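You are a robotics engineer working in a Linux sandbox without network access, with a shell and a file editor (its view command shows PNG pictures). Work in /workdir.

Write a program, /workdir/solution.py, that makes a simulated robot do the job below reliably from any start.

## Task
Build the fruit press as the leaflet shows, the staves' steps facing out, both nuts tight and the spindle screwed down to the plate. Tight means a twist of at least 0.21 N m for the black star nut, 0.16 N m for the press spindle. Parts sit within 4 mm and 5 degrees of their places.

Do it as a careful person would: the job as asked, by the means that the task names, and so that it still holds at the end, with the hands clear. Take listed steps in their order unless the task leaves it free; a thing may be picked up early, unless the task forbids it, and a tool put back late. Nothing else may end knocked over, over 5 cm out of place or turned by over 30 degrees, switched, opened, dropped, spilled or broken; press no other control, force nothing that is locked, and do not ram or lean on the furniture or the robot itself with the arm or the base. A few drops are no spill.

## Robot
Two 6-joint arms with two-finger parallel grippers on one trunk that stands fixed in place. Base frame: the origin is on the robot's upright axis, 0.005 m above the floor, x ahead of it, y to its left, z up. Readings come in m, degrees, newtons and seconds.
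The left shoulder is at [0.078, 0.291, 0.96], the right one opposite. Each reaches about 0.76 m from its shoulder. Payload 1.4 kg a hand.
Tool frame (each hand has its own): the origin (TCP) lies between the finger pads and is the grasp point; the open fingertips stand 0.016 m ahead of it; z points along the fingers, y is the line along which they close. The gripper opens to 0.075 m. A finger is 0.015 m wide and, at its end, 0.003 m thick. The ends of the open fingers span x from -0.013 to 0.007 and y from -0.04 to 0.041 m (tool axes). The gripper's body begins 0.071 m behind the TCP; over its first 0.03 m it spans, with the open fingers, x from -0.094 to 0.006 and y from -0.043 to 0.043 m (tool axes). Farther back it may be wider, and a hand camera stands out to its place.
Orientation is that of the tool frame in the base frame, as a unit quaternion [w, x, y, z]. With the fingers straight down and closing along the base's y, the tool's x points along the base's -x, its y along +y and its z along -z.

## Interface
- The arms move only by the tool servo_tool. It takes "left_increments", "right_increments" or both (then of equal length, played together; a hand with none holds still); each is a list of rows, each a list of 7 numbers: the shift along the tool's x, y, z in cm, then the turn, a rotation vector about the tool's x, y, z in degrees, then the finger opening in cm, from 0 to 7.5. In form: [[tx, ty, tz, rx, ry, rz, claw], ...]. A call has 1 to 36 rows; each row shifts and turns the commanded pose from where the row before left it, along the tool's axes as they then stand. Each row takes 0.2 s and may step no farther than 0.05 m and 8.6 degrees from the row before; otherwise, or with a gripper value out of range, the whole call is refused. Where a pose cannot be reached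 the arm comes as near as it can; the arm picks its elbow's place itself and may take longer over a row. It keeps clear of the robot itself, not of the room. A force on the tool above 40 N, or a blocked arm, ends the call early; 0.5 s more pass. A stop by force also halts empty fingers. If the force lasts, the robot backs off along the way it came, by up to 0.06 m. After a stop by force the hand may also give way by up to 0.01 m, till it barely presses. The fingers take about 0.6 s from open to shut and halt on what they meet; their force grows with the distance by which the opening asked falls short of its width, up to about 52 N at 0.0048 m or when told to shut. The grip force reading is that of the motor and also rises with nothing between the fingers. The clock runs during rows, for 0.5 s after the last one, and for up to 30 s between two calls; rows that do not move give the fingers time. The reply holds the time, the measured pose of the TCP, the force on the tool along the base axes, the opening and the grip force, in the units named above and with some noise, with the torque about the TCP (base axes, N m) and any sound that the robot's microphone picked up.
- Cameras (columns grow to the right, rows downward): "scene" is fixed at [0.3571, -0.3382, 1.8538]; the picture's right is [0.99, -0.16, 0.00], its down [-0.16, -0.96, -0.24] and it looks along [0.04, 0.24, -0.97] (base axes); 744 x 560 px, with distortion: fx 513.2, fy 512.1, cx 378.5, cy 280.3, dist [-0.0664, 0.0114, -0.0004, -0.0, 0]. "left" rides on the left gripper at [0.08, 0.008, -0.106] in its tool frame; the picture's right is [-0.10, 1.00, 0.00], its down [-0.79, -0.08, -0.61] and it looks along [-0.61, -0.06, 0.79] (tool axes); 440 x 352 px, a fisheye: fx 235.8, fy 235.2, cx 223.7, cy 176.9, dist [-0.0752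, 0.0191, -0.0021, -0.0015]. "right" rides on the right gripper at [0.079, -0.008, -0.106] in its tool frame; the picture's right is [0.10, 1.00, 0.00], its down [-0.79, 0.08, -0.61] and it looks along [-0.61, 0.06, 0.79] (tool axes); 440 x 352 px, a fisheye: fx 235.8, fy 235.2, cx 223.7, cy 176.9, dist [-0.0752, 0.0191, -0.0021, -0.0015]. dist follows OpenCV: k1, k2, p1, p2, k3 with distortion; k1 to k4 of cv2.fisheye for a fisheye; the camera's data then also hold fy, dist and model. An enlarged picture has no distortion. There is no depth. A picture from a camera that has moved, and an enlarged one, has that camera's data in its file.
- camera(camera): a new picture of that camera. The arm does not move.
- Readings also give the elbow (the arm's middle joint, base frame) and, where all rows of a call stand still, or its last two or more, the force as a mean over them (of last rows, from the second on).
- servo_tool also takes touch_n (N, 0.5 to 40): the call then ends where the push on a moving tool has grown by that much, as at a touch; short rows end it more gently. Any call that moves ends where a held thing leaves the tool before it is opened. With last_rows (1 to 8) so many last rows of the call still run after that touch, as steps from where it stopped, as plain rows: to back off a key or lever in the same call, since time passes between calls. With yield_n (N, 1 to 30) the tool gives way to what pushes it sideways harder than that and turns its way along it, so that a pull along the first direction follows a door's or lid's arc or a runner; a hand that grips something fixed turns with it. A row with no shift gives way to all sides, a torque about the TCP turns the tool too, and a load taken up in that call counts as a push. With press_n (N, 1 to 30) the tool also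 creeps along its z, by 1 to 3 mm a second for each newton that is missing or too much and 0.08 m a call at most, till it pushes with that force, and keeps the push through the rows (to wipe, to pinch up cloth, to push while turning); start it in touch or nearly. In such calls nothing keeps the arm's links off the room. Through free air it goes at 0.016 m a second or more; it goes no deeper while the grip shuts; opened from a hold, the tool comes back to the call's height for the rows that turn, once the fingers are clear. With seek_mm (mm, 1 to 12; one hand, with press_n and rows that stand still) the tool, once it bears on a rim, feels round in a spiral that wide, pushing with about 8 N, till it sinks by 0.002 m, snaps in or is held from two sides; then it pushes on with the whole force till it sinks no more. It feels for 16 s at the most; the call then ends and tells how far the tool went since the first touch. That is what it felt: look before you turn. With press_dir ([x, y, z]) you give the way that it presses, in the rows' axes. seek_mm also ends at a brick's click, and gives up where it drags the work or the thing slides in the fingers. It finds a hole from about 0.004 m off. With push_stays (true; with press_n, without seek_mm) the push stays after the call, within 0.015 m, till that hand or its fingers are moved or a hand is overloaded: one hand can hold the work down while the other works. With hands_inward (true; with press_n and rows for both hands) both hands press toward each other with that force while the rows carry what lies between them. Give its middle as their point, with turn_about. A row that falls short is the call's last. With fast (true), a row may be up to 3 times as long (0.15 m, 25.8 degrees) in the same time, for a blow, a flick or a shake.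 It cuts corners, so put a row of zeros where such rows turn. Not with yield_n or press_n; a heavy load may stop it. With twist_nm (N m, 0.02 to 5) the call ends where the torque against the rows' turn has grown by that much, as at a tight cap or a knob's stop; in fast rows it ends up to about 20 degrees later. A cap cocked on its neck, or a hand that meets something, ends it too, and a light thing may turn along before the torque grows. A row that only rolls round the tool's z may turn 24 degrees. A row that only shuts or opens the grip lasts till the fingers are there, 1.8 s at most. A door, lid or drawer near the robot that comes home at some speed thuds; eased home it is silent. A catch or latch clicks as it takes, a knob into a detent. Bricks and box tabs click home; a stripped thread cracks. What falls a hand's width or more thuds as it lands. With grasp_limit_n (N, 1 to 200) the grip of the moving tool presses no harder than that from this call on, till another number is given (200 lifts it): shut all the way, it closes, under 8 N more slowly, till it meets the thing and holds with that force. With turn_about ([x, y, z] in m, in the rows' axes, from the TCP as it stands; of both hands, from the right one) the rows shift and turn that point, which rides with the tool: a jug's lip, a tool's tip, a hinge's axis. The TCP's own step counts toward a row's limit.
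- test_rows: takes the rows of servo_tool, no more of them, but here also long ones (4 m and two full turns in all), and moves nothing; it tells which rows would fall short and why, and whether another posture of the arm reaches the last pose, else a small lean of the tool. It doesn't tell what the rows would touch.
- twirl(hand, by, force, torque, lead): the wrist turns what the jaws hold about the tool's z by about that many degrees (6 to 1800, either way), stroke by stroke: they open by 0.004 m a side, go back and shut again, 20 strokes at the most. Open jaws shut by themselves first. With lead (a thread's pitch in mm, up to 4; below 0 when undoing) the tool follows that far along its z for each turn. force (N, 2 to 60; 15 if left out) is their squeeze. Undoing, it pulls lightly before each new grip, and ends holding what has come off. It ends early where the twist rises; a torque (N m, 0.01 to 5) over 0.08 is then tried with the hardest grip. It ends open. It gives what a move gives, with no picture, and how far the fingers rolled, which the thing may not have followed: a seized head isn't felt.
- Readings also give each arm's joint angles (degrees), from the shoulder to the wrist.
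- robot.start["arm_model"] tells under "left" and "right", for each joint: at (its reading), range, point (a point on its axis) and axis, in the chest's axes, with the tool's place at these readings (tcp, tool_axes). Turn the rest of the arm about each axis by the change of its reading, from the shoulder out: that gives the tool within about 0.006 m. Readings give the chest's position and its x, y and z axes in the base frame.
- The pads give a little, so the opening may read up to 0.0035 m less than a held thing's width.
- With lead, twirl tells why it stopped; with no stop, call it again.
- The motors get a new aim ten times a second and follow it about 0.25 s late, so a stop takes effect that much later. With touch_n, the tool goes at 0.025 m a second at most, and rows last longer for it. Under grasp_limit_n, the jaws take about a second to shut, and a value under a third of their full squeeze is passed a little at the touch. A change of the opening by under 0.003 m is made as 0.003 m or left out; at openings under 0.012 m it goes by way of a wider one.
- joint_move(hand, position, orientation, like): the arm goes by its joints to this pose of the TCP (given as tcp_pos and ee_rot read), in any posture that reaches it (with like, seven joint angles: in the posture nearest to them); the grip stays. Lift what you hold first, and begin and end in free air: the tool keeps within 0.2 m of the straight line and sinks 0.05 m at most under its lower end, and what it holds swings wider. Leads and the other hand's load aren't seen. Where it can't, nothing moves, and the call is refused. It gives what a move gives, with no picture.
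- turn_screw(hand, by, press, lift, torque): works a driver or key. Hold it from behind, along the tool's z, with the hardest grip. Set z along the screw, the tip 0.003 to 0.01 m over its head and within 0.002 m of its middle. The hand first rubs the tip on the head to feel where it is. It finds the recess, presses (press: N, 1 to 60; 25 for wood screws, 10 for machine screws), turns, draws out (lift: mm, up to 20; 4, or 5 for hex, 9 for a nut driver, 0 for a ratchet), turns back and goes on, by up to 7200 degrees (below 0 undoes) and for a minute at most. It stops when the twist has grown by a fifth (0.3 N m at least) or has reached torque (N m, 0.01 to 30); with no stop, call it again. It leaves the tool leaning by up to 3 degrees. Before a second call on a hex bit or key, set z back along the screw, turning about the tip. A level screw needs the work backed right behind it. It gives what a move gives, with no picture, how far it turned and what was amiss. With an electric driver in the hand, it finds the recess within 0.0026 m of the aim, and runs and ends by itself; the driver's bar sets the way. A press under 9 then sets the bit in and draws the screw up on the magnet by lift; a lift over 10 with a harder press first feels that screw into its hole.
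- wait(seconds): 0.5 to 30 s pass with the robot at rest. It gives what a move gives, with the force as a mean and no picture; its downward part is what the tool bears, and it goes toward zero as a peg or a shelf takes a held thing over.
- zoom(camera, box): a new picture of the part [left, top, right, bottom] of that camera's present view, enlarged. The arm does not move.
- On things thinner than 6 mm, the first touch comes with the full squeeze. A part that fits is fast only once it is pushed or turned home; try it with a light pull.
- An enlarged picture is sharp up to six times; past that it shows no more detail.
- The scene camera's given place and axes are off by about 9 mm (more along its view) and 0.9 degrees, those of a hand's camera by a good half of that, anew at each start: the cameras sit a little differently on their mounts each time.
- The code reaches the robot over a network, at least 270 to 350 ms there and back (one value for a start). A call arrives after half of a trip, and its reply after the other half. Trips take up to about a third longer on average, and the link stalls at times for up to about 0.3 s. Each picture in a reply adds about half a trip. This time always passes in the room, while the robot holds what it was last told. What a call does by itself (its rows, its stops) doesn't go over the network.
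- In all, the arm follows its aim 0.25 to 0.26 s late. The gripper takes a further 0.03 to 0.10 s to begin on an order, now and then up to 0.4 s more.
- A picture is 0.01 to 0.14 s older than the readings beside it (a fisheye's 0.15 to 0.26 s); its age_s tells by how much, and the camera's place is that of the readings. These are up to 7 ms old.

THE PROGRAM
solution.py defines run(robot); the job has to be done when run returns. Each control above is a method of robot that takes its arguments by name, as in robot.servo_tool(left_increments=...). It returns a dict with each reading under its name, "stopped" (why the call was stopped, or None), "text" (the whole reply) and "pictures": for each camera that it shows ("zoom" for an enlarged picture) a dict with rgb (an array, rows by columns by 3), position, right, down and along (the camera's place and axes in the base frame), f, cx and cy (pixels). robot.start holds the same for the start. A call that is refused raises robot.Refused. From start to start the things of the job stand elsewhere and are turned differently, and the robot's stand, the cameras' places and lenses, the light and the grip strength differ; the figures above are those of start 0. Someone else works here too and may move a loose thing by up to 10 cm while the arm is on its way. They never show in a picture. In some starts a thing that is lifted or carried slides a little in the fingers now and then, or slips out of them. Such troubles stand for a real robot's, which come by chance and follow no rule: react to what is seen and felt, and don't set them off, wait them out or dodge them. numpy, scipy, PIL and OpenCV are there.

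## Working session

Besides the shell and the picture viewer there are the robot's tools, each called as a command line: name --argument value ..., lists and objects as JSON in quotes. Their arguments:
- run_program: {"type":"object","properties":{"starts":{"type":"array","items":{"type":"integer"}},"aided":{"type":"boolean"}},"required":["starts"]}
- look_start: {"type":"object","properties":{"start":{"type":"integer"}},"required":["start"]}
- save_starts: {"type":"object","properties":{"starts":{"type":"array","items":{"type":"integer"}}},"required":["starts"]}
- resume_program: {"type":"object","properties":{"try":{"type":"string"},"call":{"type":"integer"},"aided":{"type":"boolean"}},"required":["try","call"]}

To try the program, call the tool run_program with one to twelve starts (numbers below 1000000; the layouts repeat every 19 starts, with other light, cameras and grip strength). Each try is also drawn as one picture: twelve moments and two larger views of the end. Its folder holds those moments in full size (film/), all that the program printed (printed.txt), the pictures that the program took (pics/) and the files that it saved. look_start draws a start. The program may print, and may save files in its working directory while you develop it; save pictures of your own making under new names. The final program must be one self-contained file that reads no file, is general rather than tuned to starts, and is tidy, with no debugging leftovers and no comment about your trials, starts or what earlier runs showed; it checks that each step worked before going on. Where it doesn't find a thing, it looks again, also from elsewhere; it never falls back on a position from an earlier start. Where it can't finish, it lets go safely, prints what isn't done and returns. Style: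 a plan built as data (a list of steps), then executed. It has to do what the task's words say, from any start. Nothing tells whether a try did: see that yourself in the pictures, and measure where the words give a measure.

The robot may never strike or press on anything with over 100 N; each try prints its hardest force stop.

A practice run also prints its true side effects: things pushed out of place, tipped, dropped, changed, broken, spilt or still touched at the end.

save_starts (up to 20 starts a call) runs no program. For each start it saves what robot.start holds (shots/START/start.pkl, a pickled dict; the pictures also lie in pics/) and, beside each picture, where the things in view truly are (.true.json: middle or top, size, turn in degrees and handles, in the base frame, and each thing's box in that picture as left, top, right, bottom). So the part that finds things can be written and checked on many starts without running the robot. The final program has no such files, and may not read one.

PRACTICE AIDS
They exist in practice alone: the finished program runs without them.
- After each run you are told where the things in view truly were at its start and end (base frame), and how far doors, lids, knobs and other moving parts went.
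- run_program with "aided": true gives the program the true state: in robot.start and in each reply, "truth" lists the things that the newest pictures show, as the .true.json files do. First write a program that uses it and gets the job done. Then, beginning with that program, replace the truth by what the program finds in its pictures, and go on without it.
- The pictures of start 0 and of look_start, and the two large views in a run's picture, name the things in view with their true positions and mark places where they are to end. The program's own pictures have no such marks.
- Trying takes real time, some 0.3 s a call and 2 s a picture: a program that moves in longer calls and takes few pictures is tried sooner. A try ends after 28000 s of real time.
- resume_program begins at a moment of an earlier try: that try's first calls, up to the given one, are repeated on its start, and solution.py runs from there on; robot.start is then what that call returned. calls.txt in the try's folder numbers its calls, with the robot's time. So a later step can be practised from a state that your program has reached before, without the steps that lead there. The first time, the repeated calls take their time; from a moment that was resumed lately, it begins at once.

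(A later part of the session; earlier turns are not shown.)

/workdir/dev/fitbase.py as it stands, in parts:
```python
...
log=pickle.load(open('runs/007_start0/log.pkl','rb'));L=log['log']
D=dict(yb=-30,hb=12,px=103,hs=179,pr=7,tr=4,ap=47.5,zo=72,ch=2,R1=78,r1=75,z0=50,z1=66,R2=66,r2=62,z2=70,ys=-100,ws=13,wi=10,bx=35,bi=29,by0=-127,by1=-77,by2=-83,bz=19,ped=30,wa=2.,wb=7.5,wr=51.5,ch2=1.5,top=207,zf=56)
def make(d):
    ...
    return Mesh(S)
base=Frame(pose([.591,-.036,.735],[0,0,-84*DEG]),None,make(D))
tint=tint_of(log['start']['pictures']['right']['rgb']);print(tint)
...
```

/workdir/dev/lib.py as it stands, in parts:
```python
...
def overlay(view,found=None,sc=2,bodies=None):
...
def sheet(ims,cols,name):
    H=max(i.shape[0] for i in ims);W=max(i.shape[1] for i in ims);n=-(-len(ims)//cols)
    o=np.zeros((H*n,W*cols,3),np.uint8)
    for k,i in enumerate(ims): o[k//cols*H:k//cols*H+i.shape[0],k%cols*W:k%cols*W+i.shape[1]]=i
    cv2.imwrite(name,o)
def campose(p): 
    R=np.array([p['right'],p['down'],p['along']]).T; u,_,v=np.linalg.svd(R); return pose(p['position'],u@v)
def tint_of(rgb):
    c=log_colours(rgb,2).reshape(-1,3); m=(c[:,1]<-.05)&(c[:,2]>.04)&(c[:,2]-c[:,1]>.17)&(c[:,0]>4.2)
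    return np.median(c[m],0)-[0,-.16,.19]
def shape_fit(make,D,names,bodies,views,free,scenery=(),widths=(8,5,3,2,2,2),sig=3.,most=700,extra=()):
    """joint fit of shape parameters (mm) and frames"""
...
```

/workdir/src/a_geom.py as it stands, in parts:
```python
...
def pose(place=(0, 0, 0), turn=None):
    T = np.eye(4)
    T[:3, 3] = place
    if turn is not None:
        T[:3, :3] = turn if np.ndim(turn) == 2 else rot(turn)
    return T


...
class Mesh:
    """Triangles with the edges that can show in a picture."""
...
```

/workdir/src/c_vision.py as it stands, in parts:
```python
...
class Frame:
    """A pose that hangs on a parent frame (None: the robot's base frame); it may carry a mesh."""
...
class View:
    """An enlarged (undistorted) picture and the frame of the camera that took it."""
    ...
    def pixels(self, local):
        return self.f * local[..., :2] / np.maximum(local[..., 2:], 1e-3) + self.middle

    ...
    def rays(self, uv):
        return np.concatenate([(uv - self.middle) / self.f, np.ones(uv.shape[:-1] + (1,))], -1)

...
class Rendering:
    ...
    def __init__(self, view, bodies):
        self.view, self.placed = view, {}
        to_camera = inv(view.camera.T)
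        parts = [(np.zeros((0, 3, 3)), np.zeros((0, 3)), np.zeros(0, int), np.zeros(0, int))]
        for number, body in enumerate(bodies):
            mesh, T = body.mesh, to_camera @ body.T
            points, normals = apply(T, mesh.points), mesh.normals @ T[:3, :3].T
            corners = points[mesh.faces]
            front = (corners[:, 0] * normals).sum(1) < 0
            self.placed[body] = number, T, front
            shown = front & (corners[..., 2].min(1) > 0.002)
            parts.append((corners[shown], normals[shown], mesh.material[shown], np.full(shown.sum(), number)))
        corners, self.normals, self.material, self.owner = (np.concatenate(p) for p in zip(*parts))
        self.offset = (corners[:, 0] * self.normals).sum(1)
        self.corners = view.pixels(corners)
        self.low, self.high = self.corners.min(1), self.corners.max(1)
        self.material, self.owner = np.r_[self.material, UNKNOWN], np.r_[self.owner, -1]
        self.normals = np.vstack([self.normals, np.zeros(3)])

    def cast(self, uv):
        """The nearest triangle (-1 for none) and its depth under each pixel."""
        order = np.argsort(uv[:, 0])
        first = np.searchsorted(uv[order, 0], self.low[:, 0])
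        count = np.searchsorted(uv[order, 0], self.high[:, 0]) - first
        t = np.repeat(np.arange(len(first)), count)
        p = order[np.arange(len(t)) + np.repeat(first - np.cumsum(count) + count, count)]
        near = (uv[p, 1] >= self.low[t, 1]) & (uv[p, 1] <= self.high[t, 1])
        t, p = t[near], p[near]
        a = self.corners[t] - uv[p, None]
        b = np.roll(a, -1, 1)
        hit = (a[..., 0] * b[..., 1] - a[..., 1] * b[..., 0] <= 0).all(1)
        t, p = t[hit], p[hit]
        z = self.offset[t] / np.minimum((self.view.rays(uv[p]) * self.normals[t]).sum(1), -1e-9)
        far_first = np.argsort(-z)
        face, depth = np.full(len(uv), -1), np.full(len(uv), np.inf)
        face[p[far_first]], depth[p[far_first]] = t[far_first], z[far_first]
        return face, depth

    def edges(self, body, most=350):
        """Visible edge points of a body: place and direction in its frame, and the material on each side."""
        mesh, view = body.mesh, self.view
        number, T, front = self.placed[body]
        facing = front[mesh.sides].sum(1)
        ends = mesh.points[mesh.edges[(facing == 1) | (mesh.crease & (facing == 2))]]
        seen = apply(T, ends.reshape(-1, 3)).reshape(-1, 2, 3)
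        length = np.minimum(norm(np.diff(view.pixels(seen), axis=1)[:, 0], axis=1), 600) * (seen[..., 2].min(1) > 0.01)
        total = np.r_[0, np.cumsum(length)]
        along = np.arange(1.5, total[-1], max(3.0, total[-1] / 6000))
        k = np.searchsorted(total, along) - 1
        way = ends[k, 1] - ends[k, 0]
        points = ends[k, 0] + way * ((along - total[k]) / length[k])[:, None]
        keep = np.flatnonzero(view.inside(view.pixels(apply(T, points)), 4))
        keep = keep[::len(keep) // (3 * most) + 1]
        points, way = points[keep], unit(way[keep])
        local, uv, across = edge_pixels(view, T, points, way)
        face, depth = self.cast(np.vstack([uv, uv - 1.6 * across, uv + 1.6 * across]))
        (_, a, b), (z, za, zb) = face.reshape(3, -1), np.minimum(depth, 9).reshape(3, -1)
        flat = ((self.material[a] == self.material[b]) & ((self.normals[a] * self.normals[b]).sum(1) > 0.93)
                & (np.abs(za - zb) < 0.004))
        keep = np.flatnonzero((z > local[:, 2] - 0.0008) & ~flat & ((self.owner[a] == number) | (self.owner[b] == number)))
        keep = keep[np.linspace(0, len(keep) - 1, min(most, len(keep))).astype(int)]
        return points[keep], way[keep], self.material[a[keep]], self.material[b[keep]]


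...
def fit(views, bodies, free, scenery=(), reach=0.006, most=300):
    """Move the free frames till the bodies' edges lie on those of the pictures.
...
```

```bash
cd /workdir; python3 - <<'E'
import re
s=open('src/c_vision.py').read()
s=s.replace("shown = front & (corners[..., 2].min(1) > 0.002)","shown = front & (corners[..., 2].max(1) > 0.002)")
s=s.replace("""        self.corners = view.pixels(corners)
        self.low, self.high = self.corners.min(1), self.corners.max(1)
""","""        self.rims = np.cross(corners, np.roll(corners, -1, 1))
        uv, behind = view.pixels(corners), 1e6 * (corners[..., 2:].min(1) < 0.002)
        self.low, self.high = uv.min(1) - behind, uv.max(1) + behind
""")
s=s.replace("""        a = self.corners[t] - uv[p, None]
        b = np.roll(a, -1, 1)
        hit = (a[..., 0] * b[..., 1] - a[..., 1] * b[..., 0] <= 0).all(1)
        t, p = t[hit], p[hit]
        z = self.offset[t] / np.minimum((self.view.rays(uv[p]) * self.normals[t]).sum(1), -1e-9)
""","""        rays = self.view.rays(uv)
        hit = (np.einsum("nij,nj->ni", self.rims[t], rays[p]) <= 0).all(1)
        t, p = t[hit], p[hit]
        z = self.offset[t] / np.minimum((rays[p] * self.normals[t]).sum(1), -1e-9)
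""")
s=s.replace("""        keep = np.flatnonzero((z > local[:, 2] - 0.0008) & ~flat & ((self.owner[a] == number) | (self.owner[b] == number)))
""","""        fold = ((self.normals[b] - self.normals[a])[:, :2] * across).sum(1)
        on_both = np.all([np.abs((local * self.normals[s]).sum(1) - self.offset[s]) < 0.001 for s in (a, b)], 0)
        groove = on_both & (fold < -0.3)
        keep = np.flatnonzero((z > local[:, 2] - 0.0008) & ~flat & ~groove
                              & ((self.owner[a] == number) | (self.owner[b] == number)))
""")
s=s.replace("self.normals = np.vstack([self.normals, np.zeros(3)])","self.normals, self.offset = np.vstack([self.normals, np.zeros(3)]), np.r_[self.offset, 1]")
open('src/c_vision.py','w').write(s)
s=open('dev/fitbase.py').read()
head=s[:s.index("base=Frame")].replace("D=dict(yb=-30,hb=12,px=103,hs=179,pr=7,tr=4,ap=47.5,zo=72,ch=2,R1=78,r1=75,z0=50,z1=66,R2=66,r2=62,z2=70,ys=-100,ws=13,wi=10,bx=35,bi=29,by0=-127,by1=-77,by2=-83,bz=19,ped=30,wa=2.,wb=7.5,wr=51.5,ch2=1.5,top=207,zf=56)",
"D=dict(yb=-30,hb=12,px=102,hs=179,pr=7,tr=3.9,ap=50.3,zo=75,ch=1.5,R1=82,r1=78,z0=53,z1=70,R2=70.3,r2=64.5,z2=74.5,ys=-99,ws=12,wi=9,bx=35.5,bi=30,by0=-127,by1=-80,by2=-85,bz=20,ped=30,wa=.7,wb=5.5,wr=54.5,ch2=1.2,top=207,zf=59)")
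open('dev/fitbase2.py','w').write(head+'''
def table_at(z): return Frame(pose([0,0,z]),None,Mesh([box(200,1000,-800,700,-30,0,TABLE)]))
views=[];free={};bases=[];out=[]
for d in ['runs/007_start0']+sorted(glob.glob('runs/009*')):
    log=pickle.load(open(d+'/log.pkl','rb'));L=log['log'];st=log['start']
    t=[t for t in json.load(open(f"shots/{d.split('start')[1]}/pics/000_scene.true.json"))['things'] if 'base' in t['name']][0]
    B=pose([*t['centre'][:2],t['foot_top_z'][0]],[0,0,t['yaw']*DEG])@pose([0,.03,0])
    base=Frame(B,None,make(D));bases.append(base);tb=table_at(B[2,3])
    groups={}
    for l in L:
        if l['tag'] in('cal','tip','base','tray','bracket'): groups.setdefault((l['cam'],l['r']['time_s']),[]).append(l)
    qs=[]
    for (h,_),g in groups.items():
        tint=tint_of(st['pictures'][h]['rgb']);C0=campose(g[0]['pic']);cam=Frame(C0.copy())
        vs=[View(l['pic'],cam,tint) for l in g]
        best=(0,)
        rng=np.random.default_rng(0)
        for k in range(12):
            cam.local=C0@pose(turn=rng.normal(0,.04 if h!='scene' else .012,3)*(k>0))
            f=fit(vs[:1],[base],{cam:[.015]*3+[.06]*3},[tb],reach=.03)
            if f.quality[base]>best[0]: best=(f.quality[base],cam.local.copy())
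            if best[0]>.62: break
        cam.local=best[1];qs.append(round(best[0],2))
        if best[0]>.5:
            for v in vs: v.only=[base,tb]
            views+=vs;free[cam]=[.02]*3+[.05]*3;out.append((d,h,g[0]['r'],C0,cam))
    print(d,np.array(qs))
F=shape_fit(make,D,[k for k in D if k not in('top','wr')],bases,views,free,widths=(5,3,2,2),most=400)
pickle.dump([(d,h,r,C0,c.local) for d,h,r,C0,c in out],open('dev/cal.pkl','wb'))
tips=[v for v in views if v.f>900 and v.size[0]==440][-6:]
sheet([overlay(v,F,1.3) for v in tips],3,'v/a.png')
''')
E
python3 dev/fitbase2.py
```

```text
runs/007_start0 [0.63 0.77 0.8  0.79 0.62 0.65 0.73]
runs/009_start0 [0.74 0.74 0.76 0.77 0.75 0.77 0.75 0.75 0.76 0.77 0.77 0.73 0.76 0.76
 0.78 0.74 0.77 0.77 0.77 0.77 0.77 0.71 0.78 0.78 0.78 0.79 0.76 0.75
 0.77 0.78 0.77 0.75 0.78 0.78 0.76 0.77 0.76]
runs/009_start14 [0.76 0.73 0.77 0.73 0.76 0.72 0.76 0.75 0.63 0.76 0.76 0.74 0.74 0.78
 0.72 0.74 0.72 0.76 0.79 0.75 0.72 0.74 0.74 0.76 0.76 0.71 0.72 0.77
 0.76 0.75 0.76 0.76 0.75 0.73 0.76 0.77 0.73]
runs/009_start20 [0.78 0.78 0.77 0.79 0.78 0.79 0.74 0.78 0.78 0.78 0.78 0.78 0.79 0.79
 0.76 0.79 0.77 0.75 0.79 0.77 0.77 0.76 0.77 0.77 0.77 0.75 0.76 0.76
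 0.76 0.76 0.75 0.76 0.77 0.76 0.76 0.75 0.75]
runs/009_start3 [0.77 0.72 0.75 0.79 0.74 0.7  0.79 0.73 0.74 0.75 0.79 0.76 0.77 0.75
 0.76 0.79 0.77 0.77 0.77 0.6  0.63 0.58 0.61 0.59 0.6  0.59 0.61 0.59
 0.62 0.61 0.59 0.59 0.61 0.6  0.51 0.6  0.58]
yb=-29.83(0.06) hb=12.76(0.09) px=101.98(0.03) hs=179.12(0.07) pr=6.97(0.01) tr=3.85(0.01) ap=51.72(0.03) zo=75.36(0.08) ch=0.01(0.02) R1=81.84(0.03) r1=77.62(0.04) z0=54.37(0.09) z1=71.17(0.08) R2=70.68(0.04) r2=65.23(0.04) z2=75.62(0.08) ys=-98.31(0.05) ws=11.68(0.04) wi=9.14(0.06) bx=35.59(0.04) bi=29.56(0.05) by0=-126.33(0.11) by1=-80.34(0.06) by2=-86.37(0.09) bz=20.24(0.10) ped=28.48(0.27) wa=2.25(0.11) wb=7.48(0.12) ch2=0.17(0.04) zf=59.99(0.13)
q [0.65 0.68 0.81 0.78 0.81 0.82 0.79 0.82 0.79 0.81 0.82 0.8  0.64 0.72
 0.78 0.66 0.59 0.69 0.74 0.78 0.77 0.78 0.77 0.76 0.8  0.79 0.77 0.8
 0.76 0.43 0.66 0.78 0.79 0.78 0.8  0.77 0.81 0.73 0.71 0.77 0.79 0.77
 0.8  0.81 0.8  0.64 0.58 0.8  0.78 0.73 0.81 0.8  0.81 0.67 0.51 0.81
 0.8  0.76 0.8  0.79 0.79 0.63 0.58 0.79 0.79 0.8  0.8  0.79 0.77 0.63
 0.49 0.78 0.78 0.75 0.78 0.76 0.79 0.72 0.79 0.67 0.49 0.76 0.66 0.77
 0.8  0.75 0.78 0.61 0.52 0.79 0.76 0.76 0.74 0.79 0.79 0.8  0.69 0.78
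 0.73 0.75 0.76 0.79 0.77 0.65 0.73 0.74 0.79 0.79 0.77 0.78 0.54 0.56
 0.79 0.79 0.77 0.78 0.77 0.75 0.53 0.46 0.81 0.82 0.79 0.79 0.79 0.77
 0.81 0.77 0.08 0.68 0.8  0.81 0.81 0.79 0.79 0.81 0.78 0.7  0.8  0.8
 0.83 0.81 0.77 0.82 0.74 0.64 0.78 0.78 0.78 0.79 0.79 0.78 0.44 0.78
 0.76 0.78 0.79 0.78 0.77 0.78 0.62 0.68 0.78 0.78 0.79 0.79 0.78 0.78
 0.6  0.21 0.8  0.78 0.73 0.78 0.79 0.76 0.73 0.8  0.65 0.73 0.76 0.76
 0.77 0.8  0.77 0.8  0.66 0.68 0.77 0.79 0.82 0.79 0.79 0.77 0.52 0.54
 0.6  0.64 0.6  0.6  0.6  0.62 0.5  0.52 0.62 0.6  0.61 0.61 0.62 0.6
 0.37 0.37 0.59 0.61 0.62 0.51 0.62 0.6  0.41 0.32]
```

View /workdir/v/a.png

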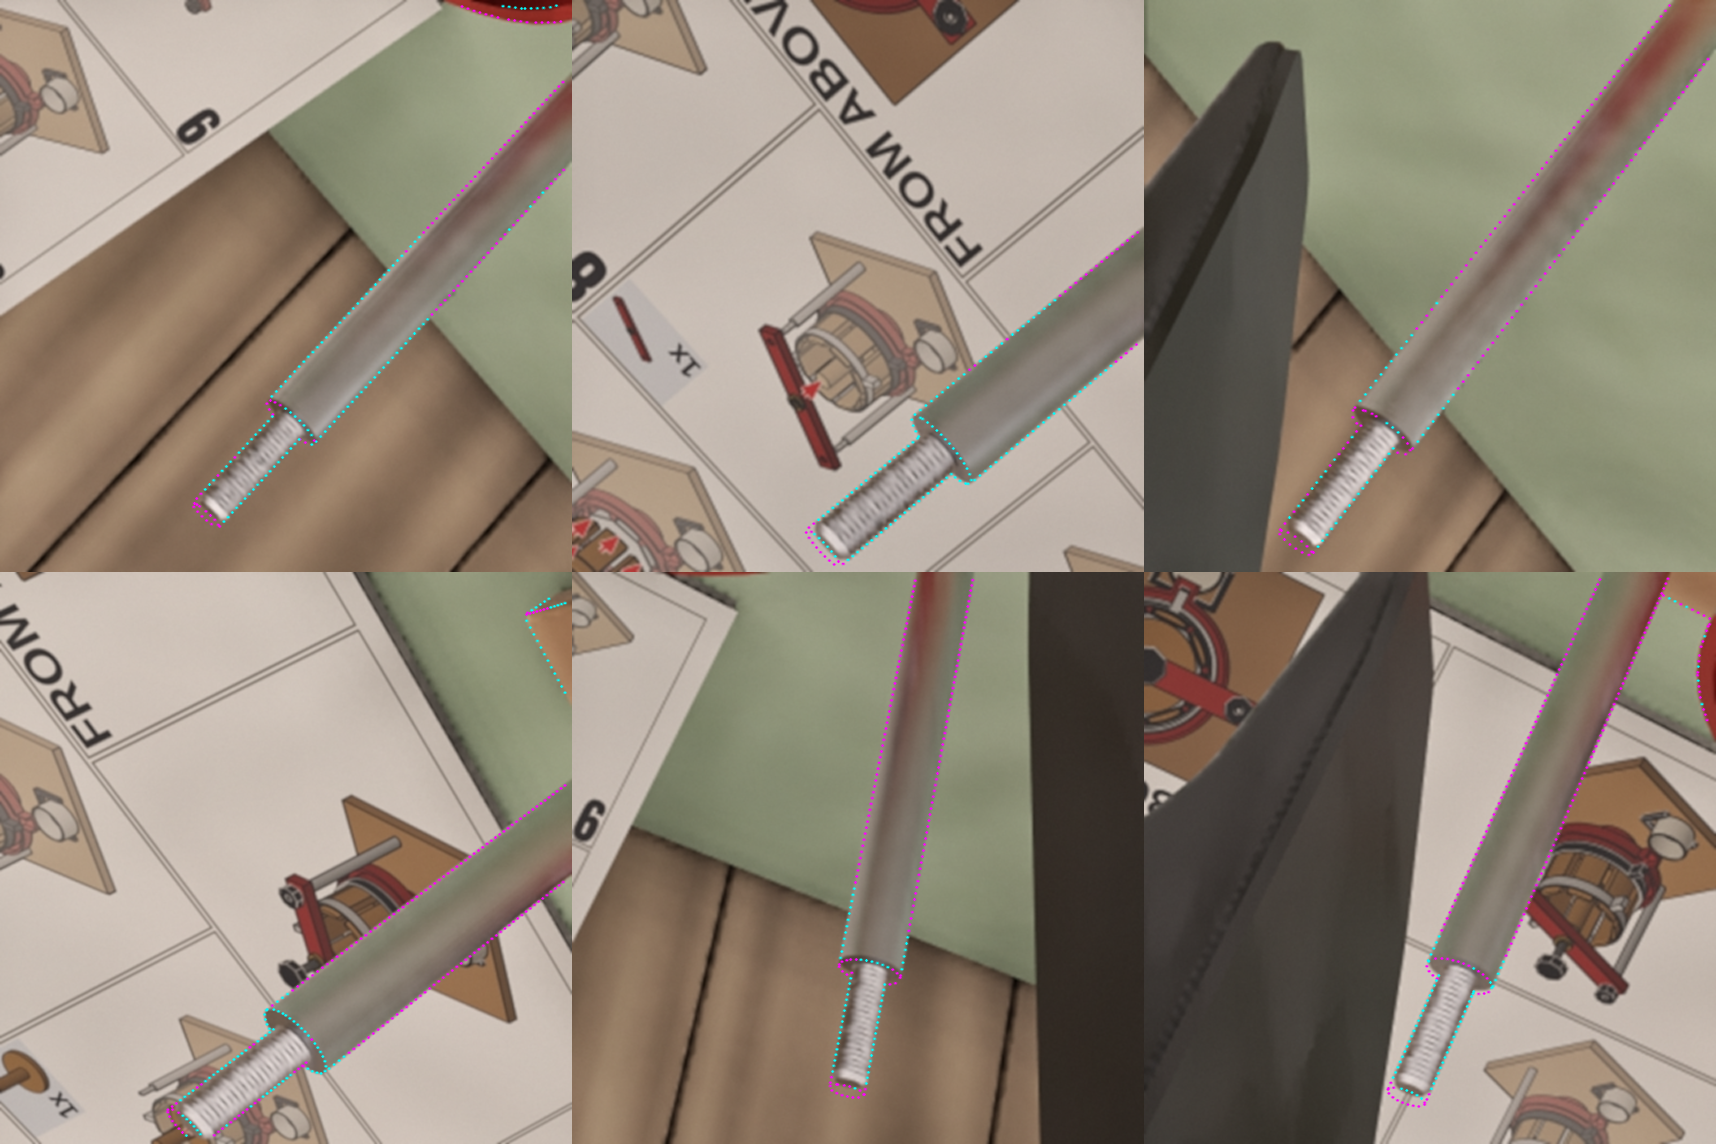

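```bash
cd /workdir && ls -la . src dev runs | head -100 && wc -l src/* dev/*.py
```

```text
.:
total 56
drwxr-xr-x  9 agent agent 4096 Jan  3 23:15 .
drwxr-xr-x 22 root  root  4096 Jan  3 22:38 ..
drwxr-xr-x  3 agent agent 4096 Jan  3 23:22 dev
-rw-r--r--  1 agent agent 1029 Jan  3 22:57 mont.py
-rw-r--r--  1 agent agent  597 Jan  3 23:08 mt.py
drwxr-xr-x  2 agent agent 4096 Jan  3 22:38 pics
drwxr-xr-x 10 agent agent 4096 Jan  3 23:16 runs
drwxr-xr-x 78 agent agent 4096 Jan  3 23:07 shots
-rw-r--r--  1 agent agent 2615 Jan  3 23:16 solution.py
drwxr-xr-x  2 agent agent 4096 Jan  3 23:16 src
drwxr-xr-x  3 agent agent 4096 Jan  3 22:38 start0
-rw-r--r--  1 agent agent 1092 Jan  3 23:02 tab.py
-rw-r--r--  1 agent agent  876 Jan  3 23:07 tab2.py
drwxr-xr-x  2 agent agent 4096 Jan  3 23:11 v

dev:
total 748
drwxr-xr-x 3 agent agent   4096 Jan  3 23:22 .
drwxr-xr-x 9 agent agent   4096 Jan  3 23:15 ..
drwxr-xr-x 2 agent agent   4096 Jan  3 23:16 __pycache__
-rw-r--r-- 1 agent agent 730618 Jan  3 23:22 cal.pkl
-rw-r--r-- 1 agent agent   2374 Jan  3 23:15 fitbase.py
-rw-r--r-- 1 agent agent   3000 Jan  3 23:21 fitbase2.py
-rw-r--r-- 1 agent agent   3955 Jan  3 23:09 k0.py
-rw-r--r-- 1 agent agent   3611 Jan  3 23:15 lib.py
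-rw-r--r-- 1 agent agent   2669 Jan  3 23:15 man.py

runs:
total 40
drwxr-xr-x 10 agent agent 4096 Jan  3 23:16 .
drwxr-xr-x  9 agent agent 4096 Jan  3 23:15 ..
drwxr-xr-x  4 agent agent 4096 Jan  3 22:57 002_start0
drwxr-xr-x  4 agent agent 4096 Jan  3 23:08 006_start0
drwxr-xr-x  5 agent agent 4096 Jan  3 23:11 007_start0
drwxr-xr-x  5 agent agent 4096 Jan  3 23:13 008_start0
drwxr-xr-x  5 agent agent 4096 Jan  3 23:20 009_start0
drwxr-xr-x  5 agent agent 4096 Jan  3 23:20 009_start14
drwxr-xr-x  5 agent agent 4096 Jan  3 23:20 009_start20
drwxr-xr-x  5 agent agent 4096 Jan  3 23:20 009_start3

src:
total 36
drwxr-xr-x 2 agent agent  4096 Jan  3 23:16 .
drwxr-xr-x 9 agent agent  4096 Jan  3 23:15 ..
-rw-r--r-- 1 agent agent  4331 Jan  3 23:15 a_geom.py
-rw-r--r-- 1 agent agent 13354 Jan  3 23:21 c_vision.py
-rw-r--r-- 1 agent agent  3310 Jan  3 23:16 d_kin.py
  130 src/a_geom.py
  266 src/c_vision.py
   82 src/d_kin.py
   34 dev/fitbase.py
   47 dev/fitbase2.py
   70 dev/k0.py
   63 dev/lib.py
   35 dev/man.py
  727 total
```

```bash
cd /workdir && cat src/a_geom.py src/c_vision.py src/d_kin.py
```

```text
import itertools
from collections import namedtuple

import cv2
import numpy as np
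from scipy import ndimage
from scipy.spatial.transform import Rotation

MM = 1e-3
DEG = np.pi / 180
X, Y, Z = np.eye(3)
HANDS = ("left", "right")
inv = np.linalg.inv
norm = np.linalg.norm


# ---------------------------------------------------------------- poses and meshes

def rot(vector):
    return Rotation.from_rotvec(np.array(vector, float)).as_matrix()


def rotvec(matrix):
    return Rotation.from_matrix(matrix).as_rotvec()


def pose(place=(0, 0, 0), turn=None):
    T = np.eye(4)
    T[:3, 3] = place
    if turn is not None:
        T[:3, :3] = turn if np.ndim(turn) == 2 else rot(turn)
    return T


def apply(T, points):
    return np.asarray(points) @ np.swapaxes(T[..., :3, :3], -1, -2) + (
        T[..., None, :3, 3] if np.ndim(points) > 1 else T[..., :3, 3])


def shifted(T, by):
    T = T.copy()
    T[..., :3, 3] += by
    return T


def turn_about(point, vector):
    R = rot(vector)
    return pose(point - R @ point, R)


def twist(T):
    return np.r_[T[:3, 3], rotvec(T[:3, :3])]


def unit(v):
    return v / (norm(v, axis=-1, keepdims=True) + 1e-12)


def wrap(angle, period=2 * np.pi):
    return (angle + period / 2) % period - period / 2


def bearing(v):
    return np.arctan2(v[..., 1], v[..., 0])


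def between(A, B, s):
    D = inv(A) @ B
    return A @ pose(D[:3, 3] * s, rotvec(D[:3, :3]) * s)


UNKNOWN, TABLE, WOOD, RED, BLACK, STEEL, WHITE, BRASS, GREY = range(9)


def loft(rings, material, closed=False):
    """A solid through equal-sized rings of points (mm): (vertices, triangles, material)."""
    rings = np.array(rings, float) * MM
    k, n = rings.shape[:2]
    index = np.arange(k * n).reshape(k, n)
    a, b = (index, np.roll(index, -1, 0)) if closed else (index[:-1], index[1:])
    c, d = np.roll(b, -1, 1), np.roll(a, -1, 1)
    faces = [np.stack([a, b, c], -1).reshape(-1, 3), np.stack([a, c, d], -1).reshape(-1, 3)]
    points = rings.reshape(-1, 3)
    if not closed:
        points = np.vstack([points, rings[0].mean(0), rings[-1].mean(0)])
        faces.append(np.c_[index[0], np.roll(index[0], -1), np.full(n, k * n)])
        faces.append(np.c_[np.roll(index[-1], -1), index[-1], np.full(n, k * n + 1)])
    faces = np.vstack(faces)
    return points, faces if np.linalg.det(points[faces]).sum() > 0 else faces[:, ::-1], material


def column(profile, material, n=32, at=(0, 0), phase=0.0):
    """A turned solid from (radius, height) pairs."""
    a = (np.arange(n) + phase) * 2 * np.pi / n
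    return loft([np.c_[at[0] + r * np.cos(a), at[1] + r * np.sin(a), np.full(n, z)] for r, z in profile], material)


def ring(section, material, n=48, at=(0, 0), arc=None):
    """A closed section of (radius, height) pairs swept round the upright axis."""
    angles = np.linspace(*(arc or (0, 360)), n, endpoint=arc is not None) * DEG
    r, z = np.array(section, float).T
    return loft([np.c_[at[0] + r * np.cos(a), at[1] + r * np.sin(a), z] for a in angles], material, arc is None)


def prism(outline, z0, z1, material):
    return loft([np.c_[outline, np.full(len(outline), z)] for z in (z0, z1)], material)


def box(x0, x1, y0, y1, z0, z1, material):
    return prism([(x0, y0), (x1, y0), (x1, y1), (x0, y1)], z0, z1, material)


class Mesh:
    """Triangles with the edges that can show in a picture."""

    def __init__(self, solids):
        starts = np.cumsum([0] + [len(s[0]) for s in solids])
        self.points = np.vstack([s[0] for s in solids])
        self.faces = np.vstack([s[1] + k for s, k in zip(solids, starts)])
        self.material = np.concatenate([np.full(len(s[1]), s[2]) for s in solids])
        a, b, c = self.points[self.faces].transpose(1, 0, 2)
        self.normals = unit(np.cross(b - a, c - a) / MM ** 2)
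        pairs = np.sort(np.stack([self.faces, np.roll(self.faces, -1, 1)], -1).reshape(-1, 2), 1)
        order = np.lexsort(pairs.T)
        sides = (order // 3).reshape(-1, 2)
        bend = (self.normals[sides[:, 0]] * self.normals[sides[:, 1]]).sum(1)
        keep = bend < np.cos(1 * DEG)
        self.edges, self.sides, self.crease = pairs[order[::2]][keep], sides[keep], bend[keep] < np.cos(28 * DEG)
        self.centre = (self.points.min(0) + self.points.max(0)) / 2
        self.radius = norm(self.points - self.centre, axis=1).max()


# ---------------------------------------------------------------- pictures and edge fitting

class Frame:
    """A pose that hangs on a parent frame (None: the robot's base frame); it may carry a mesh."""

    def __init__(self, local, parent=None, mesh=None):
        self.local, self.parent, self.mesh = local, parent, mesh

    @property
    def T(self):
        return self.local if self.parent is None else self.parent.T @ self.local

    def put(self, T, parent=None):
        self.parent, self.local = parent, T if parent is None else inv(parent.T) @ T

    def chain(self):
        return [self] + (self.parent.chain() if self.parent else [])


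def log_colours(rgb, blur=0.7):
    """Brightness, red over green and green over blue, all as logarithms."""
    r, g, b = np.log(cv2.GaussianBlur(rgb.astype(np.float32), (0, 0), blur) + 12).transpose(2, 0, 1)
    return np.dstack([(r + g + b) / 3, r - g, g - b])


def sample(image, uv):
    flat = uv.reshape(-1, 2).astype(np.float32)
    count = len(flat)
    flat = np.pad(flat, ((0, 256 - count % 256), (0, 0))).reshape(-1, 256, 2)
    out = cv2.remap(image, flat, None, cv2.INTER_LINEAR, borderMode=cv2.BORDER_REPLICATE)
    return out.reshape((-1,) + image.shape[2:])[:count].reshape(uv.shape[:-1] + image.shape[2:])


class View:
    """An enlarged (undistorted) picture and the frame of the camera that took it."""

    def __init__(self, picture, camera, tint):
        self.camera, self.rgb = camera, picture["rgb"]
        self.f, self.middle = picture["f"], np.array([picture["cx"], picture["cy"]]) - 0.5
        self.size = np.array(self.rgb.shape[1::-1])
        self.colour = log_colours(self.rgb) - np.float32(tint)

    def pixels(self, local):
        return self.f * local[..., :2] / np.maximum(local[..., 2:], 1e-3) + self.middle

    def project(self, points):
        return self.pixels(apply(inv(self.camera.T), points))

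    def inside(self, uv, border=0):
        return np.all((uv >= border) & (uv <= self.size - 1 - border), -1)

    def rays(self, uv):
        return np.concatenate([(uv - self.middle) / self.f, np.ones(uv.shape[:-1] + (1,))], -1)

    def on_level(self, uv, height):
        T = self.camera.T
        d = self.rays(uv) @ T[:3, :3].T
        return T[:3, 3] + d * (height - T[2, 3]) / np.minimum(d[..., 2:], -1e-3)


class Rendering:
    """The bodies as a view should see them."""

    def __init__(self, view, bodies):
        self.view, self.placed = view, {}
        to_camera = inv(view.camera.T)
        parts = [(np.zeros((0, 3, 3)), np.zeros((0, 3)), np.zeros(0, int), np.zeros(0, int))]
        for number, body in enumerate(bodies):
            mesh, T = body.mesh, to_camera @ body.T
            points, normals = apply(T, mesh.points), mesh.normals @ T[:3, :3].T
            corners = points[mesh.faces]
            front = (corners[:, 0] * normals).sum(1) < 0
            self.placed[body] = number, T, front
            shown = front & (corners[..., 2].max(1) > 0.002)
            parts.append((corners[shown], normals[shown], mesh.material[shown], np.full(shown.sum(), number)))
        corners, self.normals, self.material, self.owner = (np.concatenate(p) for p in zip(*parts))
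        self.offset = (corners[:, 0] * self.normals).sum(1)
        self.rims = np.cross(corners, np.roll(corners, -1, 1))
        uv, behind = view.pixels(corners), 1e6 * (corners[..., 2:].min(1) < 0.002)
        self.low, self.high = uv.min(1) - behind, uv.max(1) + behind
        self.material, self.owner = np.r_[self.material, UNKNOWN], np.r_[self.owner, -1]
        self.normals, self.offset = np.vstack([self.normals, np.zeros(3)]), np.r_[self.offset, 1]

    def cast(self, uv):
        """The nearest triangle (-1 for none) and its depth under each pixel."""
        order = np.argsort(uv[:, 0])
        first = np.searchsorted(uv[order, 0], self.low[:, 0])
        count = np.searchsorted(uv[order, 0], self.high[:, 0]) - first
        t = np.repeat(np.arange(len(first)), count)
        p = order[np.arange(len(t)) + np.repeat(first - np.cumsum(count) + count, count)]
        near = (uv[p, 1] >= self.low[t, 1]) & (uv[p, 1] <= self.high[t, 1])
        t, p = t[near], p[near]
        rays = self.view.rays(uv)
        hit = (np.einsum("nij,nj->ni", self.rims[t], rays[p]) <= 0).all(1)
        t, p = t[hit], p[hit]
        z = self.offset[t] / np.minimum((rays[p] * self.normals[t]).sum(1), -1e-9)
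        far_first = np.argsort(-z)
        face, depth = np.full(len(uv), -1), np.full(len(uv), np.inf)
        face[p[far_first]], depth[p[far_first]] = t[far_first], z[far_first]
        return face, depth

    def edges(self, body, most=350):
        """Visible edge points of a body: place and direction in its frame, and the material on each side."""
        mesh, view = body.mesh, self.view
        number, T, front = self.placed[body]
        facing = front[mesh.sides].sum(1)
        ends = mesh.points[mesh.edges[(facing == 1) | (mesh.crease & (facing == 2))]]
        seen = apply(T, ends.reshape(-1, 3)).reshape(-1, 2, 3)
        length = np.minimum(norm(np.diff(view.pixels(seen), axis=1)[:, 0], axis=1), 600) * (seen[..., 2].min(1) > 0.01)
        total = np.r_[0, np.cumsum(length)]
        along = np.arange(1.5, total[-1], max(3.0, total[-1] / 6000))
        k = np.searchsorted(total, along) - 1
        way = ends[k, 1] - ends[k, 0]
        points = ends[k, 0] + way * ((along - total[k]) / length[k])[:, None]
        keep = np.flatnonzero(view.inside(view.pixels(apply(T, points)), 4))
        keep = keep[::len(keep) // (3 * most) + 1]
        points, way = points[keep], unit(way[keep])
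        local, uv, across = edge_pixels(view, T, points, way)
        face, depth = self.cast(np.vstack([uv, uv - 1.6 * across, uv + 1.6 * across]))
        (_, a, b), (z, za, zb) = face.reshape(3, -1), np.minimum(depth, 9).reshape(3, -1)
        flat = ((self.material[a] == self.material[b]) & ((self.normals[a] * self.normals[b]).sum(1) > 0.93)
                & (np.abs(za - zb) < 0.004))
        fold = ((self.normals[b] - self.normals[a])[:, :2] * across).sum(1)
        on_both = np.all([np.abs((local * self.normals[s]).sum(1) - self.offset[s]) < 0.001 for s in (a, b)], 0)
        groove = on_both & (fold < -0.3)
        keep = np.flatnonzero((z > local[:, 2] - 0.0008) & ~flat & ~groove
                              & ((self.owner[a] == number) | (self.owner[b] == number)))
        keep = keep[np.linspace(0, len(keep) - 1, min(most, len(keep))).astype(int)]
        return points[keep], way[keep], self.material[a[keep]], self.material[b[keep]]


def edge_pixels(view, T, points, way):
    local = apply(T, points)
    uv = view.pixels(local)
    d = unit(view.pixels(local + 1e-4 * way @ T[:3, :3].T) - uv)
    return local, uv, np.c_[-d[:, 1], d[:, 0]]


# Ranges of the three log colours for each material, as seen next to the table's green.
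LOOKS = np.array([
    [(-9, 9), (-9, 9), (-9, 9)],
    [(-1.2, 0.5), (-0.30, -0.08), (0.06, 0.40)],
    [(-1.6, 0.4), (0.13, 0.46), (0.20, 0.75)],
    [(-1.9, 0.2), (0.45, 1.50), (-0.22, 0.22)],
    [(-2.8, -0.55), (-0.09, 0.08), (-0.16, 0.08)],
    [(-0.7, 0.7), (-0.12, 0.14), (-0.12, 0.18)],
    [(-0.4, 0.7), (-0.06, 0.06), (-0.08, 0.08)],
    [(-1.2, 0.5), (0.05, 0.30), (0.45, 1.50)],
    [(-2.5, -0.3), (-0.09, 0.07), (-0.20, 0.07)],
], np.float32)
SOFTNESS = np.float32([0.2, 0.04, 0.06])


def likeness(colour, material):
    """How much colours look like a material, from 0 to 1."""
    low, high = LOOKS[material, :, 0], LOOKS[material, :, 1]
    off = (np.maximum(low - colour, 0) + np.maximum(colour - high, 0)) / SOFTNESS
    return np.exp(-0.5 * (off * off).sum(-1))


class Edges:
    """A body's edge points in one view, and the picture's edges that each might be."""

    def __init__(self, rendering, body, reach, most):
        self.view, self.body = rendering.view, body
        self.points, self.way, a, b = rendering.edges(body, most)
        self.sides = a, b
        _, self.uv, self.across = edge_pixels(self.view, self.to_camera(), self.points, self.way)
        steps = np.arange(-reach - 3, reach + 4)
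        line = sample(self.view.colour, self.uv[:, None] + steps[:, None] * self.across[:, None])
        self.plain = plain = a == b
        dark = np.isin(a, (BLACK, GREY, STEEL, WHITE)) | np.isin(b, (BLACK, GREY, STEEL, WHITE))
        gain = np.where((plain | dark)[:, None], np.float32([1, 1.5, 1]), np.float32([0.25, 2, 1]))
        level = np.exp(line[..., :1])
        slope = np.dstack([(level[:, 4:-2] - level[:, 2:-4]) / level.mean(1, keepdims=True), line[:, 4:-2, 1:] - line[:, 2:-4, 1:]])
        strength = norm(slope * gain[:, None], axis=2)
        fits = []
        for side, own, other in ((line[:, :-6], a, b), (line[:, 6:], b, a)):
            unknown = (own == UNKNOWN)[:, None]
            like = likeness(side, np.where(own == UNKNOWN, other, own)[:, None])
            fits.append(np.where(unknown, 1 - 0.7 * like, 0.08 + 0.92 * like))
        left, mid, right = strength[:, :-2], strength[:, 1:-1], strength[:, 2:]
        score = (mid >= left) * (mid > right) * mid ** 2 / (mid ** 2 + np.where(plain, 0.1, 0.16)[:, None] ** 2)
        score = score * (fits[0] * fits[1])[:, 1:-1]
        place = steps[4:-4] + 0.5 * (right - left) / np.maximum(2 * mid - left - right, 1e-6)
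        best = np.argsort(-score, 1)[:, :4]
        self.score, self.place = np.take_along_axis(score, best, 1), np.take_along_axis(place, best, 1)
        self.worth = np.where(plain, 0.35, 1.0)

    def to_camera(self):
        return inv(self.view.camera.T) @ self.body.T

    def match(self, spread):
        """For each point: its place in the camera's frame, the pixels to go and the belief in that."""
        local = apply(self.to_camera(), self.points)
        gap = self.place - ((self.view.pixels(local) - self.uv) * self.across).sum(1)[:, None]
        belief = self.score * np.exp(-0.5 * np.minimum((gap / spread) ** 2, 60))
        total = belief.sum(1)
        return local, (belief * gap).sum(1) / (total + 1e-20), total / (total + 0.12)

    def agreement(self, spread=1.5):
        return (self.match(spread)[2] * self.worth).sum(), self.worth.sum()


Fit = namedtuple("Fit", "quality count spread")


def fit(views, bodies, free, scenery=(), reach=0.006, most=300):
    """Move the free frames till the bodies' edges lie on those of the pictures.

    `free` maps a frame to the doubt about it: six deviations along and about its own axes, or a covariance.
    Gives, for each body, the share of its edges found and their number, and the frames' covariances.
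    """
    frames = list(free)
    first = [f.local.copy() for f in frames]
    prior = np.zeros((6 * len(frames),) * 2)
    for k, frame in enumerate(frames):
        doubt = np.asarray(free[frame], float)
        prior[6 * k:6 * k + 6, 6 * k:6 * k + 6] = inv((np.diag(doubt ** 2) if doubt.ndim == 1 else doubt) + 1e-12 * np.eye(6))
    everything = list(dict.fromkeys([*bodies, *scenery]))
    widths = [reach / 2.2 ** k for k in range(8) if reach / 2.2 ** k > 0.0012] + [0.0]
    for width in widths:
        found = []
        for view in views:
            rendering = Rendering(view, everything)
            for body in bodies:
                depth = apply(inv(view.camera.T) @ body.T, body.mesh.centre)[2]
                pixels = float(np.clip(width * view.f / max(depth, 0.08), 2, 45))
                edges = Edges(rendering, body, int(1.3 * pixels) + 3, most if width < 0.003 else most // 2)
                if len(edges.points):
                    found.append((edges, pixels))
        for shrink in (0.7, 0.6, 0.5, 0.45, 0.4):
            H = prior.copy()
            g = -prior @ np.concatenate([twist(inv(T) @ f.local) for T, f in zip(first, frames)])
            for edges, pixels in found:
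                spread = max(pixels * shrink, 0.9)
                local, gap, belief = edges.match(spread)
                J = edge_jacobian(edges, local, frames)
                weight = belief * edges.worth / (spread ** 2 * (2 + len(gap) / 60))
                H += J.T @ (J * weight[:, None])
                g += J.T @ (weight * gap)
            for frame, step in zip(frames, np.linalg.solve(H, g).reshape(-1, 6)):
                frame.local = frame.local @ pose(step[:3], step[3:])
    sums = {body: np.sum([e.agreement() for e, _ in found if e.body is body] + [(0, 1e-9)], 0) for body in bodies}
    covariance = inv(H)
    DEBUG_FIT(views, found)  # DEV
    return Fit({b: s[0] / s[1] for b, s in sums.items()}, {b: s[1] for b, s in sums.items()},
               {f: covariance[6 * k:6 * k + 6, 6 * k:6 * k + 6] for k, f in enumerate(frames)})


def edge_jacobian(edges, local, frames):
    """Pixels that each edge point moves across its edge for small moves of the frames."""
    view, n = edges.view, edges.across
    camera = view.camera.T
    push = view.f / local[:, 2:] * np.c_[n, -(n * local[:, :2]).sum(1) / local[:, 2]]
    J = np.zeros((len(local), 6 * len(frames)))
    body_chain, camera_chain = edges.body.chain(), view.camera.chain()
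    for k, frame in enumerate(frames):
        sign = (frame in body_chain) - (frame in camera_chain)
        if sign:
            T = inv(frame.T) @ camera
            force = sign * push @ T[:3, :3].T
            J[:, 6 * k:6 * k + 6] = np.c_[force, np.cross(apply(T, local), force)]
    return J


# ---------------------------------------------------------------- kinematics

SHOULDER = {"left": np.array([0.06, 0.3, 0.96]), "right": np.array([0.06, -0.3, 0.96])}
MIRROR = {"left": np.array([-1, 1, 1, 1, -1, -1]), "right": np.ones(6)}
READING_ZERO = np.array([0, 0, 0, 0, 90, 0]) * DEG
JOINT_RANGE = np.array([[-148, -88, 2, -88, -88, -118], [173, 118, 175, 88, 88, 118]]) * DEG
OFFSET, UPPER, FORE, FORE_BEND, WRIST = 0.02, 0.264, 0.25225, 13.76 * DEG, 0.074
TCP = np.array([0.044, 0, 0.1663])


def axis_turn(axis, angle):
    R = np.zeros(np.shape(angle) + (3, 3))
    i, j = (axis + 1) % 3, (axis + 2) % 3
    R[..., axis, axis] = 1
    R[..., i, i] = R[..., j, j] = np.cos(angle)
    R[..., j, i] = np.sin(angle)
    R[..., i, j] = -R[..., j, i]
    return R


def poses(place, R):
    T = np.zeros(np.broadcast_shapes(np.shape(place)[:-1], R.shape[:-2]) + (4, 4))
    T[..., :3, :3], T[..., :3, 3], T[..., 3, 3] = R, place, 1
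    return T


def tool_axes(heading, lean, roll=0.0):
    """Fingers down, swung up by `lean` toward `heading`, then rolled about themselves."""
    return axis_turn(2, heading) @ axis_turn(1, np.pi - np.asarray(lean)) @ axis_turn(2, roll)


def skeleton(hand, q):
    """The tool's pose, and a point on each joint's axis with that axis."""
    yaw, shoulder, elbow, pitch, swing, roll = np.moveaxis(q, -1, 0)
    R0 = axis_turn(2, yaw)
    R3 = R0 @ axis_turn(1, shoulder + elbow + pitch)
    R5 = R3 @ axis_turn(0, swing) @ axis_turn(2, roll)
    p1 = SHOULDER[hand] + OFFSET * R0[..., 0]
    p2 = p1 + UPPER * (R0 @ axis_turn(1, shoulder))[..., 2]
    p3 = p2 + FORE * (R0 @ axis_turn(1, shoulder + elbow - FORE_BEND))[..., 2]
    p4 = p3 + WRIST * R3[..., 2]
    points = np.stack([p1 - OFFSET * R0[..., 0], p1, p2, p3, p4, p4], -2)
    axes = np.stack([R0[..., 2], R0[..., 1], R0[..., 1], R0[..., 1], R3[..., 0], R5[..., 2]], -2)
    return poses(p4 + R5 @ TCP, R5), points, axes


def forward(hand, q):
    return skeleton(hand, q)[0]


def jacobian(hand, q):
    T, points, axes = skeleton(hand, q)
    return np.c_[np.cross(axes, T[:3, 3] - points), axes].T


def inverse(hand, T):
    """Joint angles for tool poses, and the reach that is left over (m; below 0 when out of reach)."""
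    R = T[..., :3, :3]
    centre = T[..., :3, 3] - R @ TCP - SHOULDER[hand]
    yaw = bearing(centre)
    R = axis_turn(2, -yaw) @ R
    total = np.arctan2(R[..., 0, 2], R[..., 2, 2]) % (2 * np.pi)
    swing = -np.arcsin(np.clip(R[..., 1, 2], -1, 1))
    roll = np.arctan2(R[..., 1, 0], R[..., 1, 1])
    out = norm(centre[..., :2], axis=-1) - OFFSET - WRIST * np.sin(total)
    up = centre[..., 2] - WRIST * np.cos(total)
    span = np.hypot(out, up)
    bend = np.arccos(np.clip((span ** 2 - UPPER ** 2 - FORE ** 2) / (2 * UPPER * FORE), -1, 1))
    shoulder = np.arctan2(out, up) - np.arctan2(FORE * np.sin(bend), UPPER + FORE * np.cos(bend))
    elbow = bend + FORE_BEND
    return np.stack([yaw, shoulder, elbow, total - shoulder - elbow, swing, roll], -1), UPPER + FORE - span


def read_pose(reading, hand):
    w, x, y, z = reading[hand + "_ee_rot"]
    return pose(reading[hand + "_tcp_pos"], Rotation.from_quat([x, y, z, w]).as_matrix())


def read_joints(reading, hand):
    return (np.delete(reading[hand + "_joint angles"], 2) * DEG - READING_ZERO) * MIRROR[hand]
```

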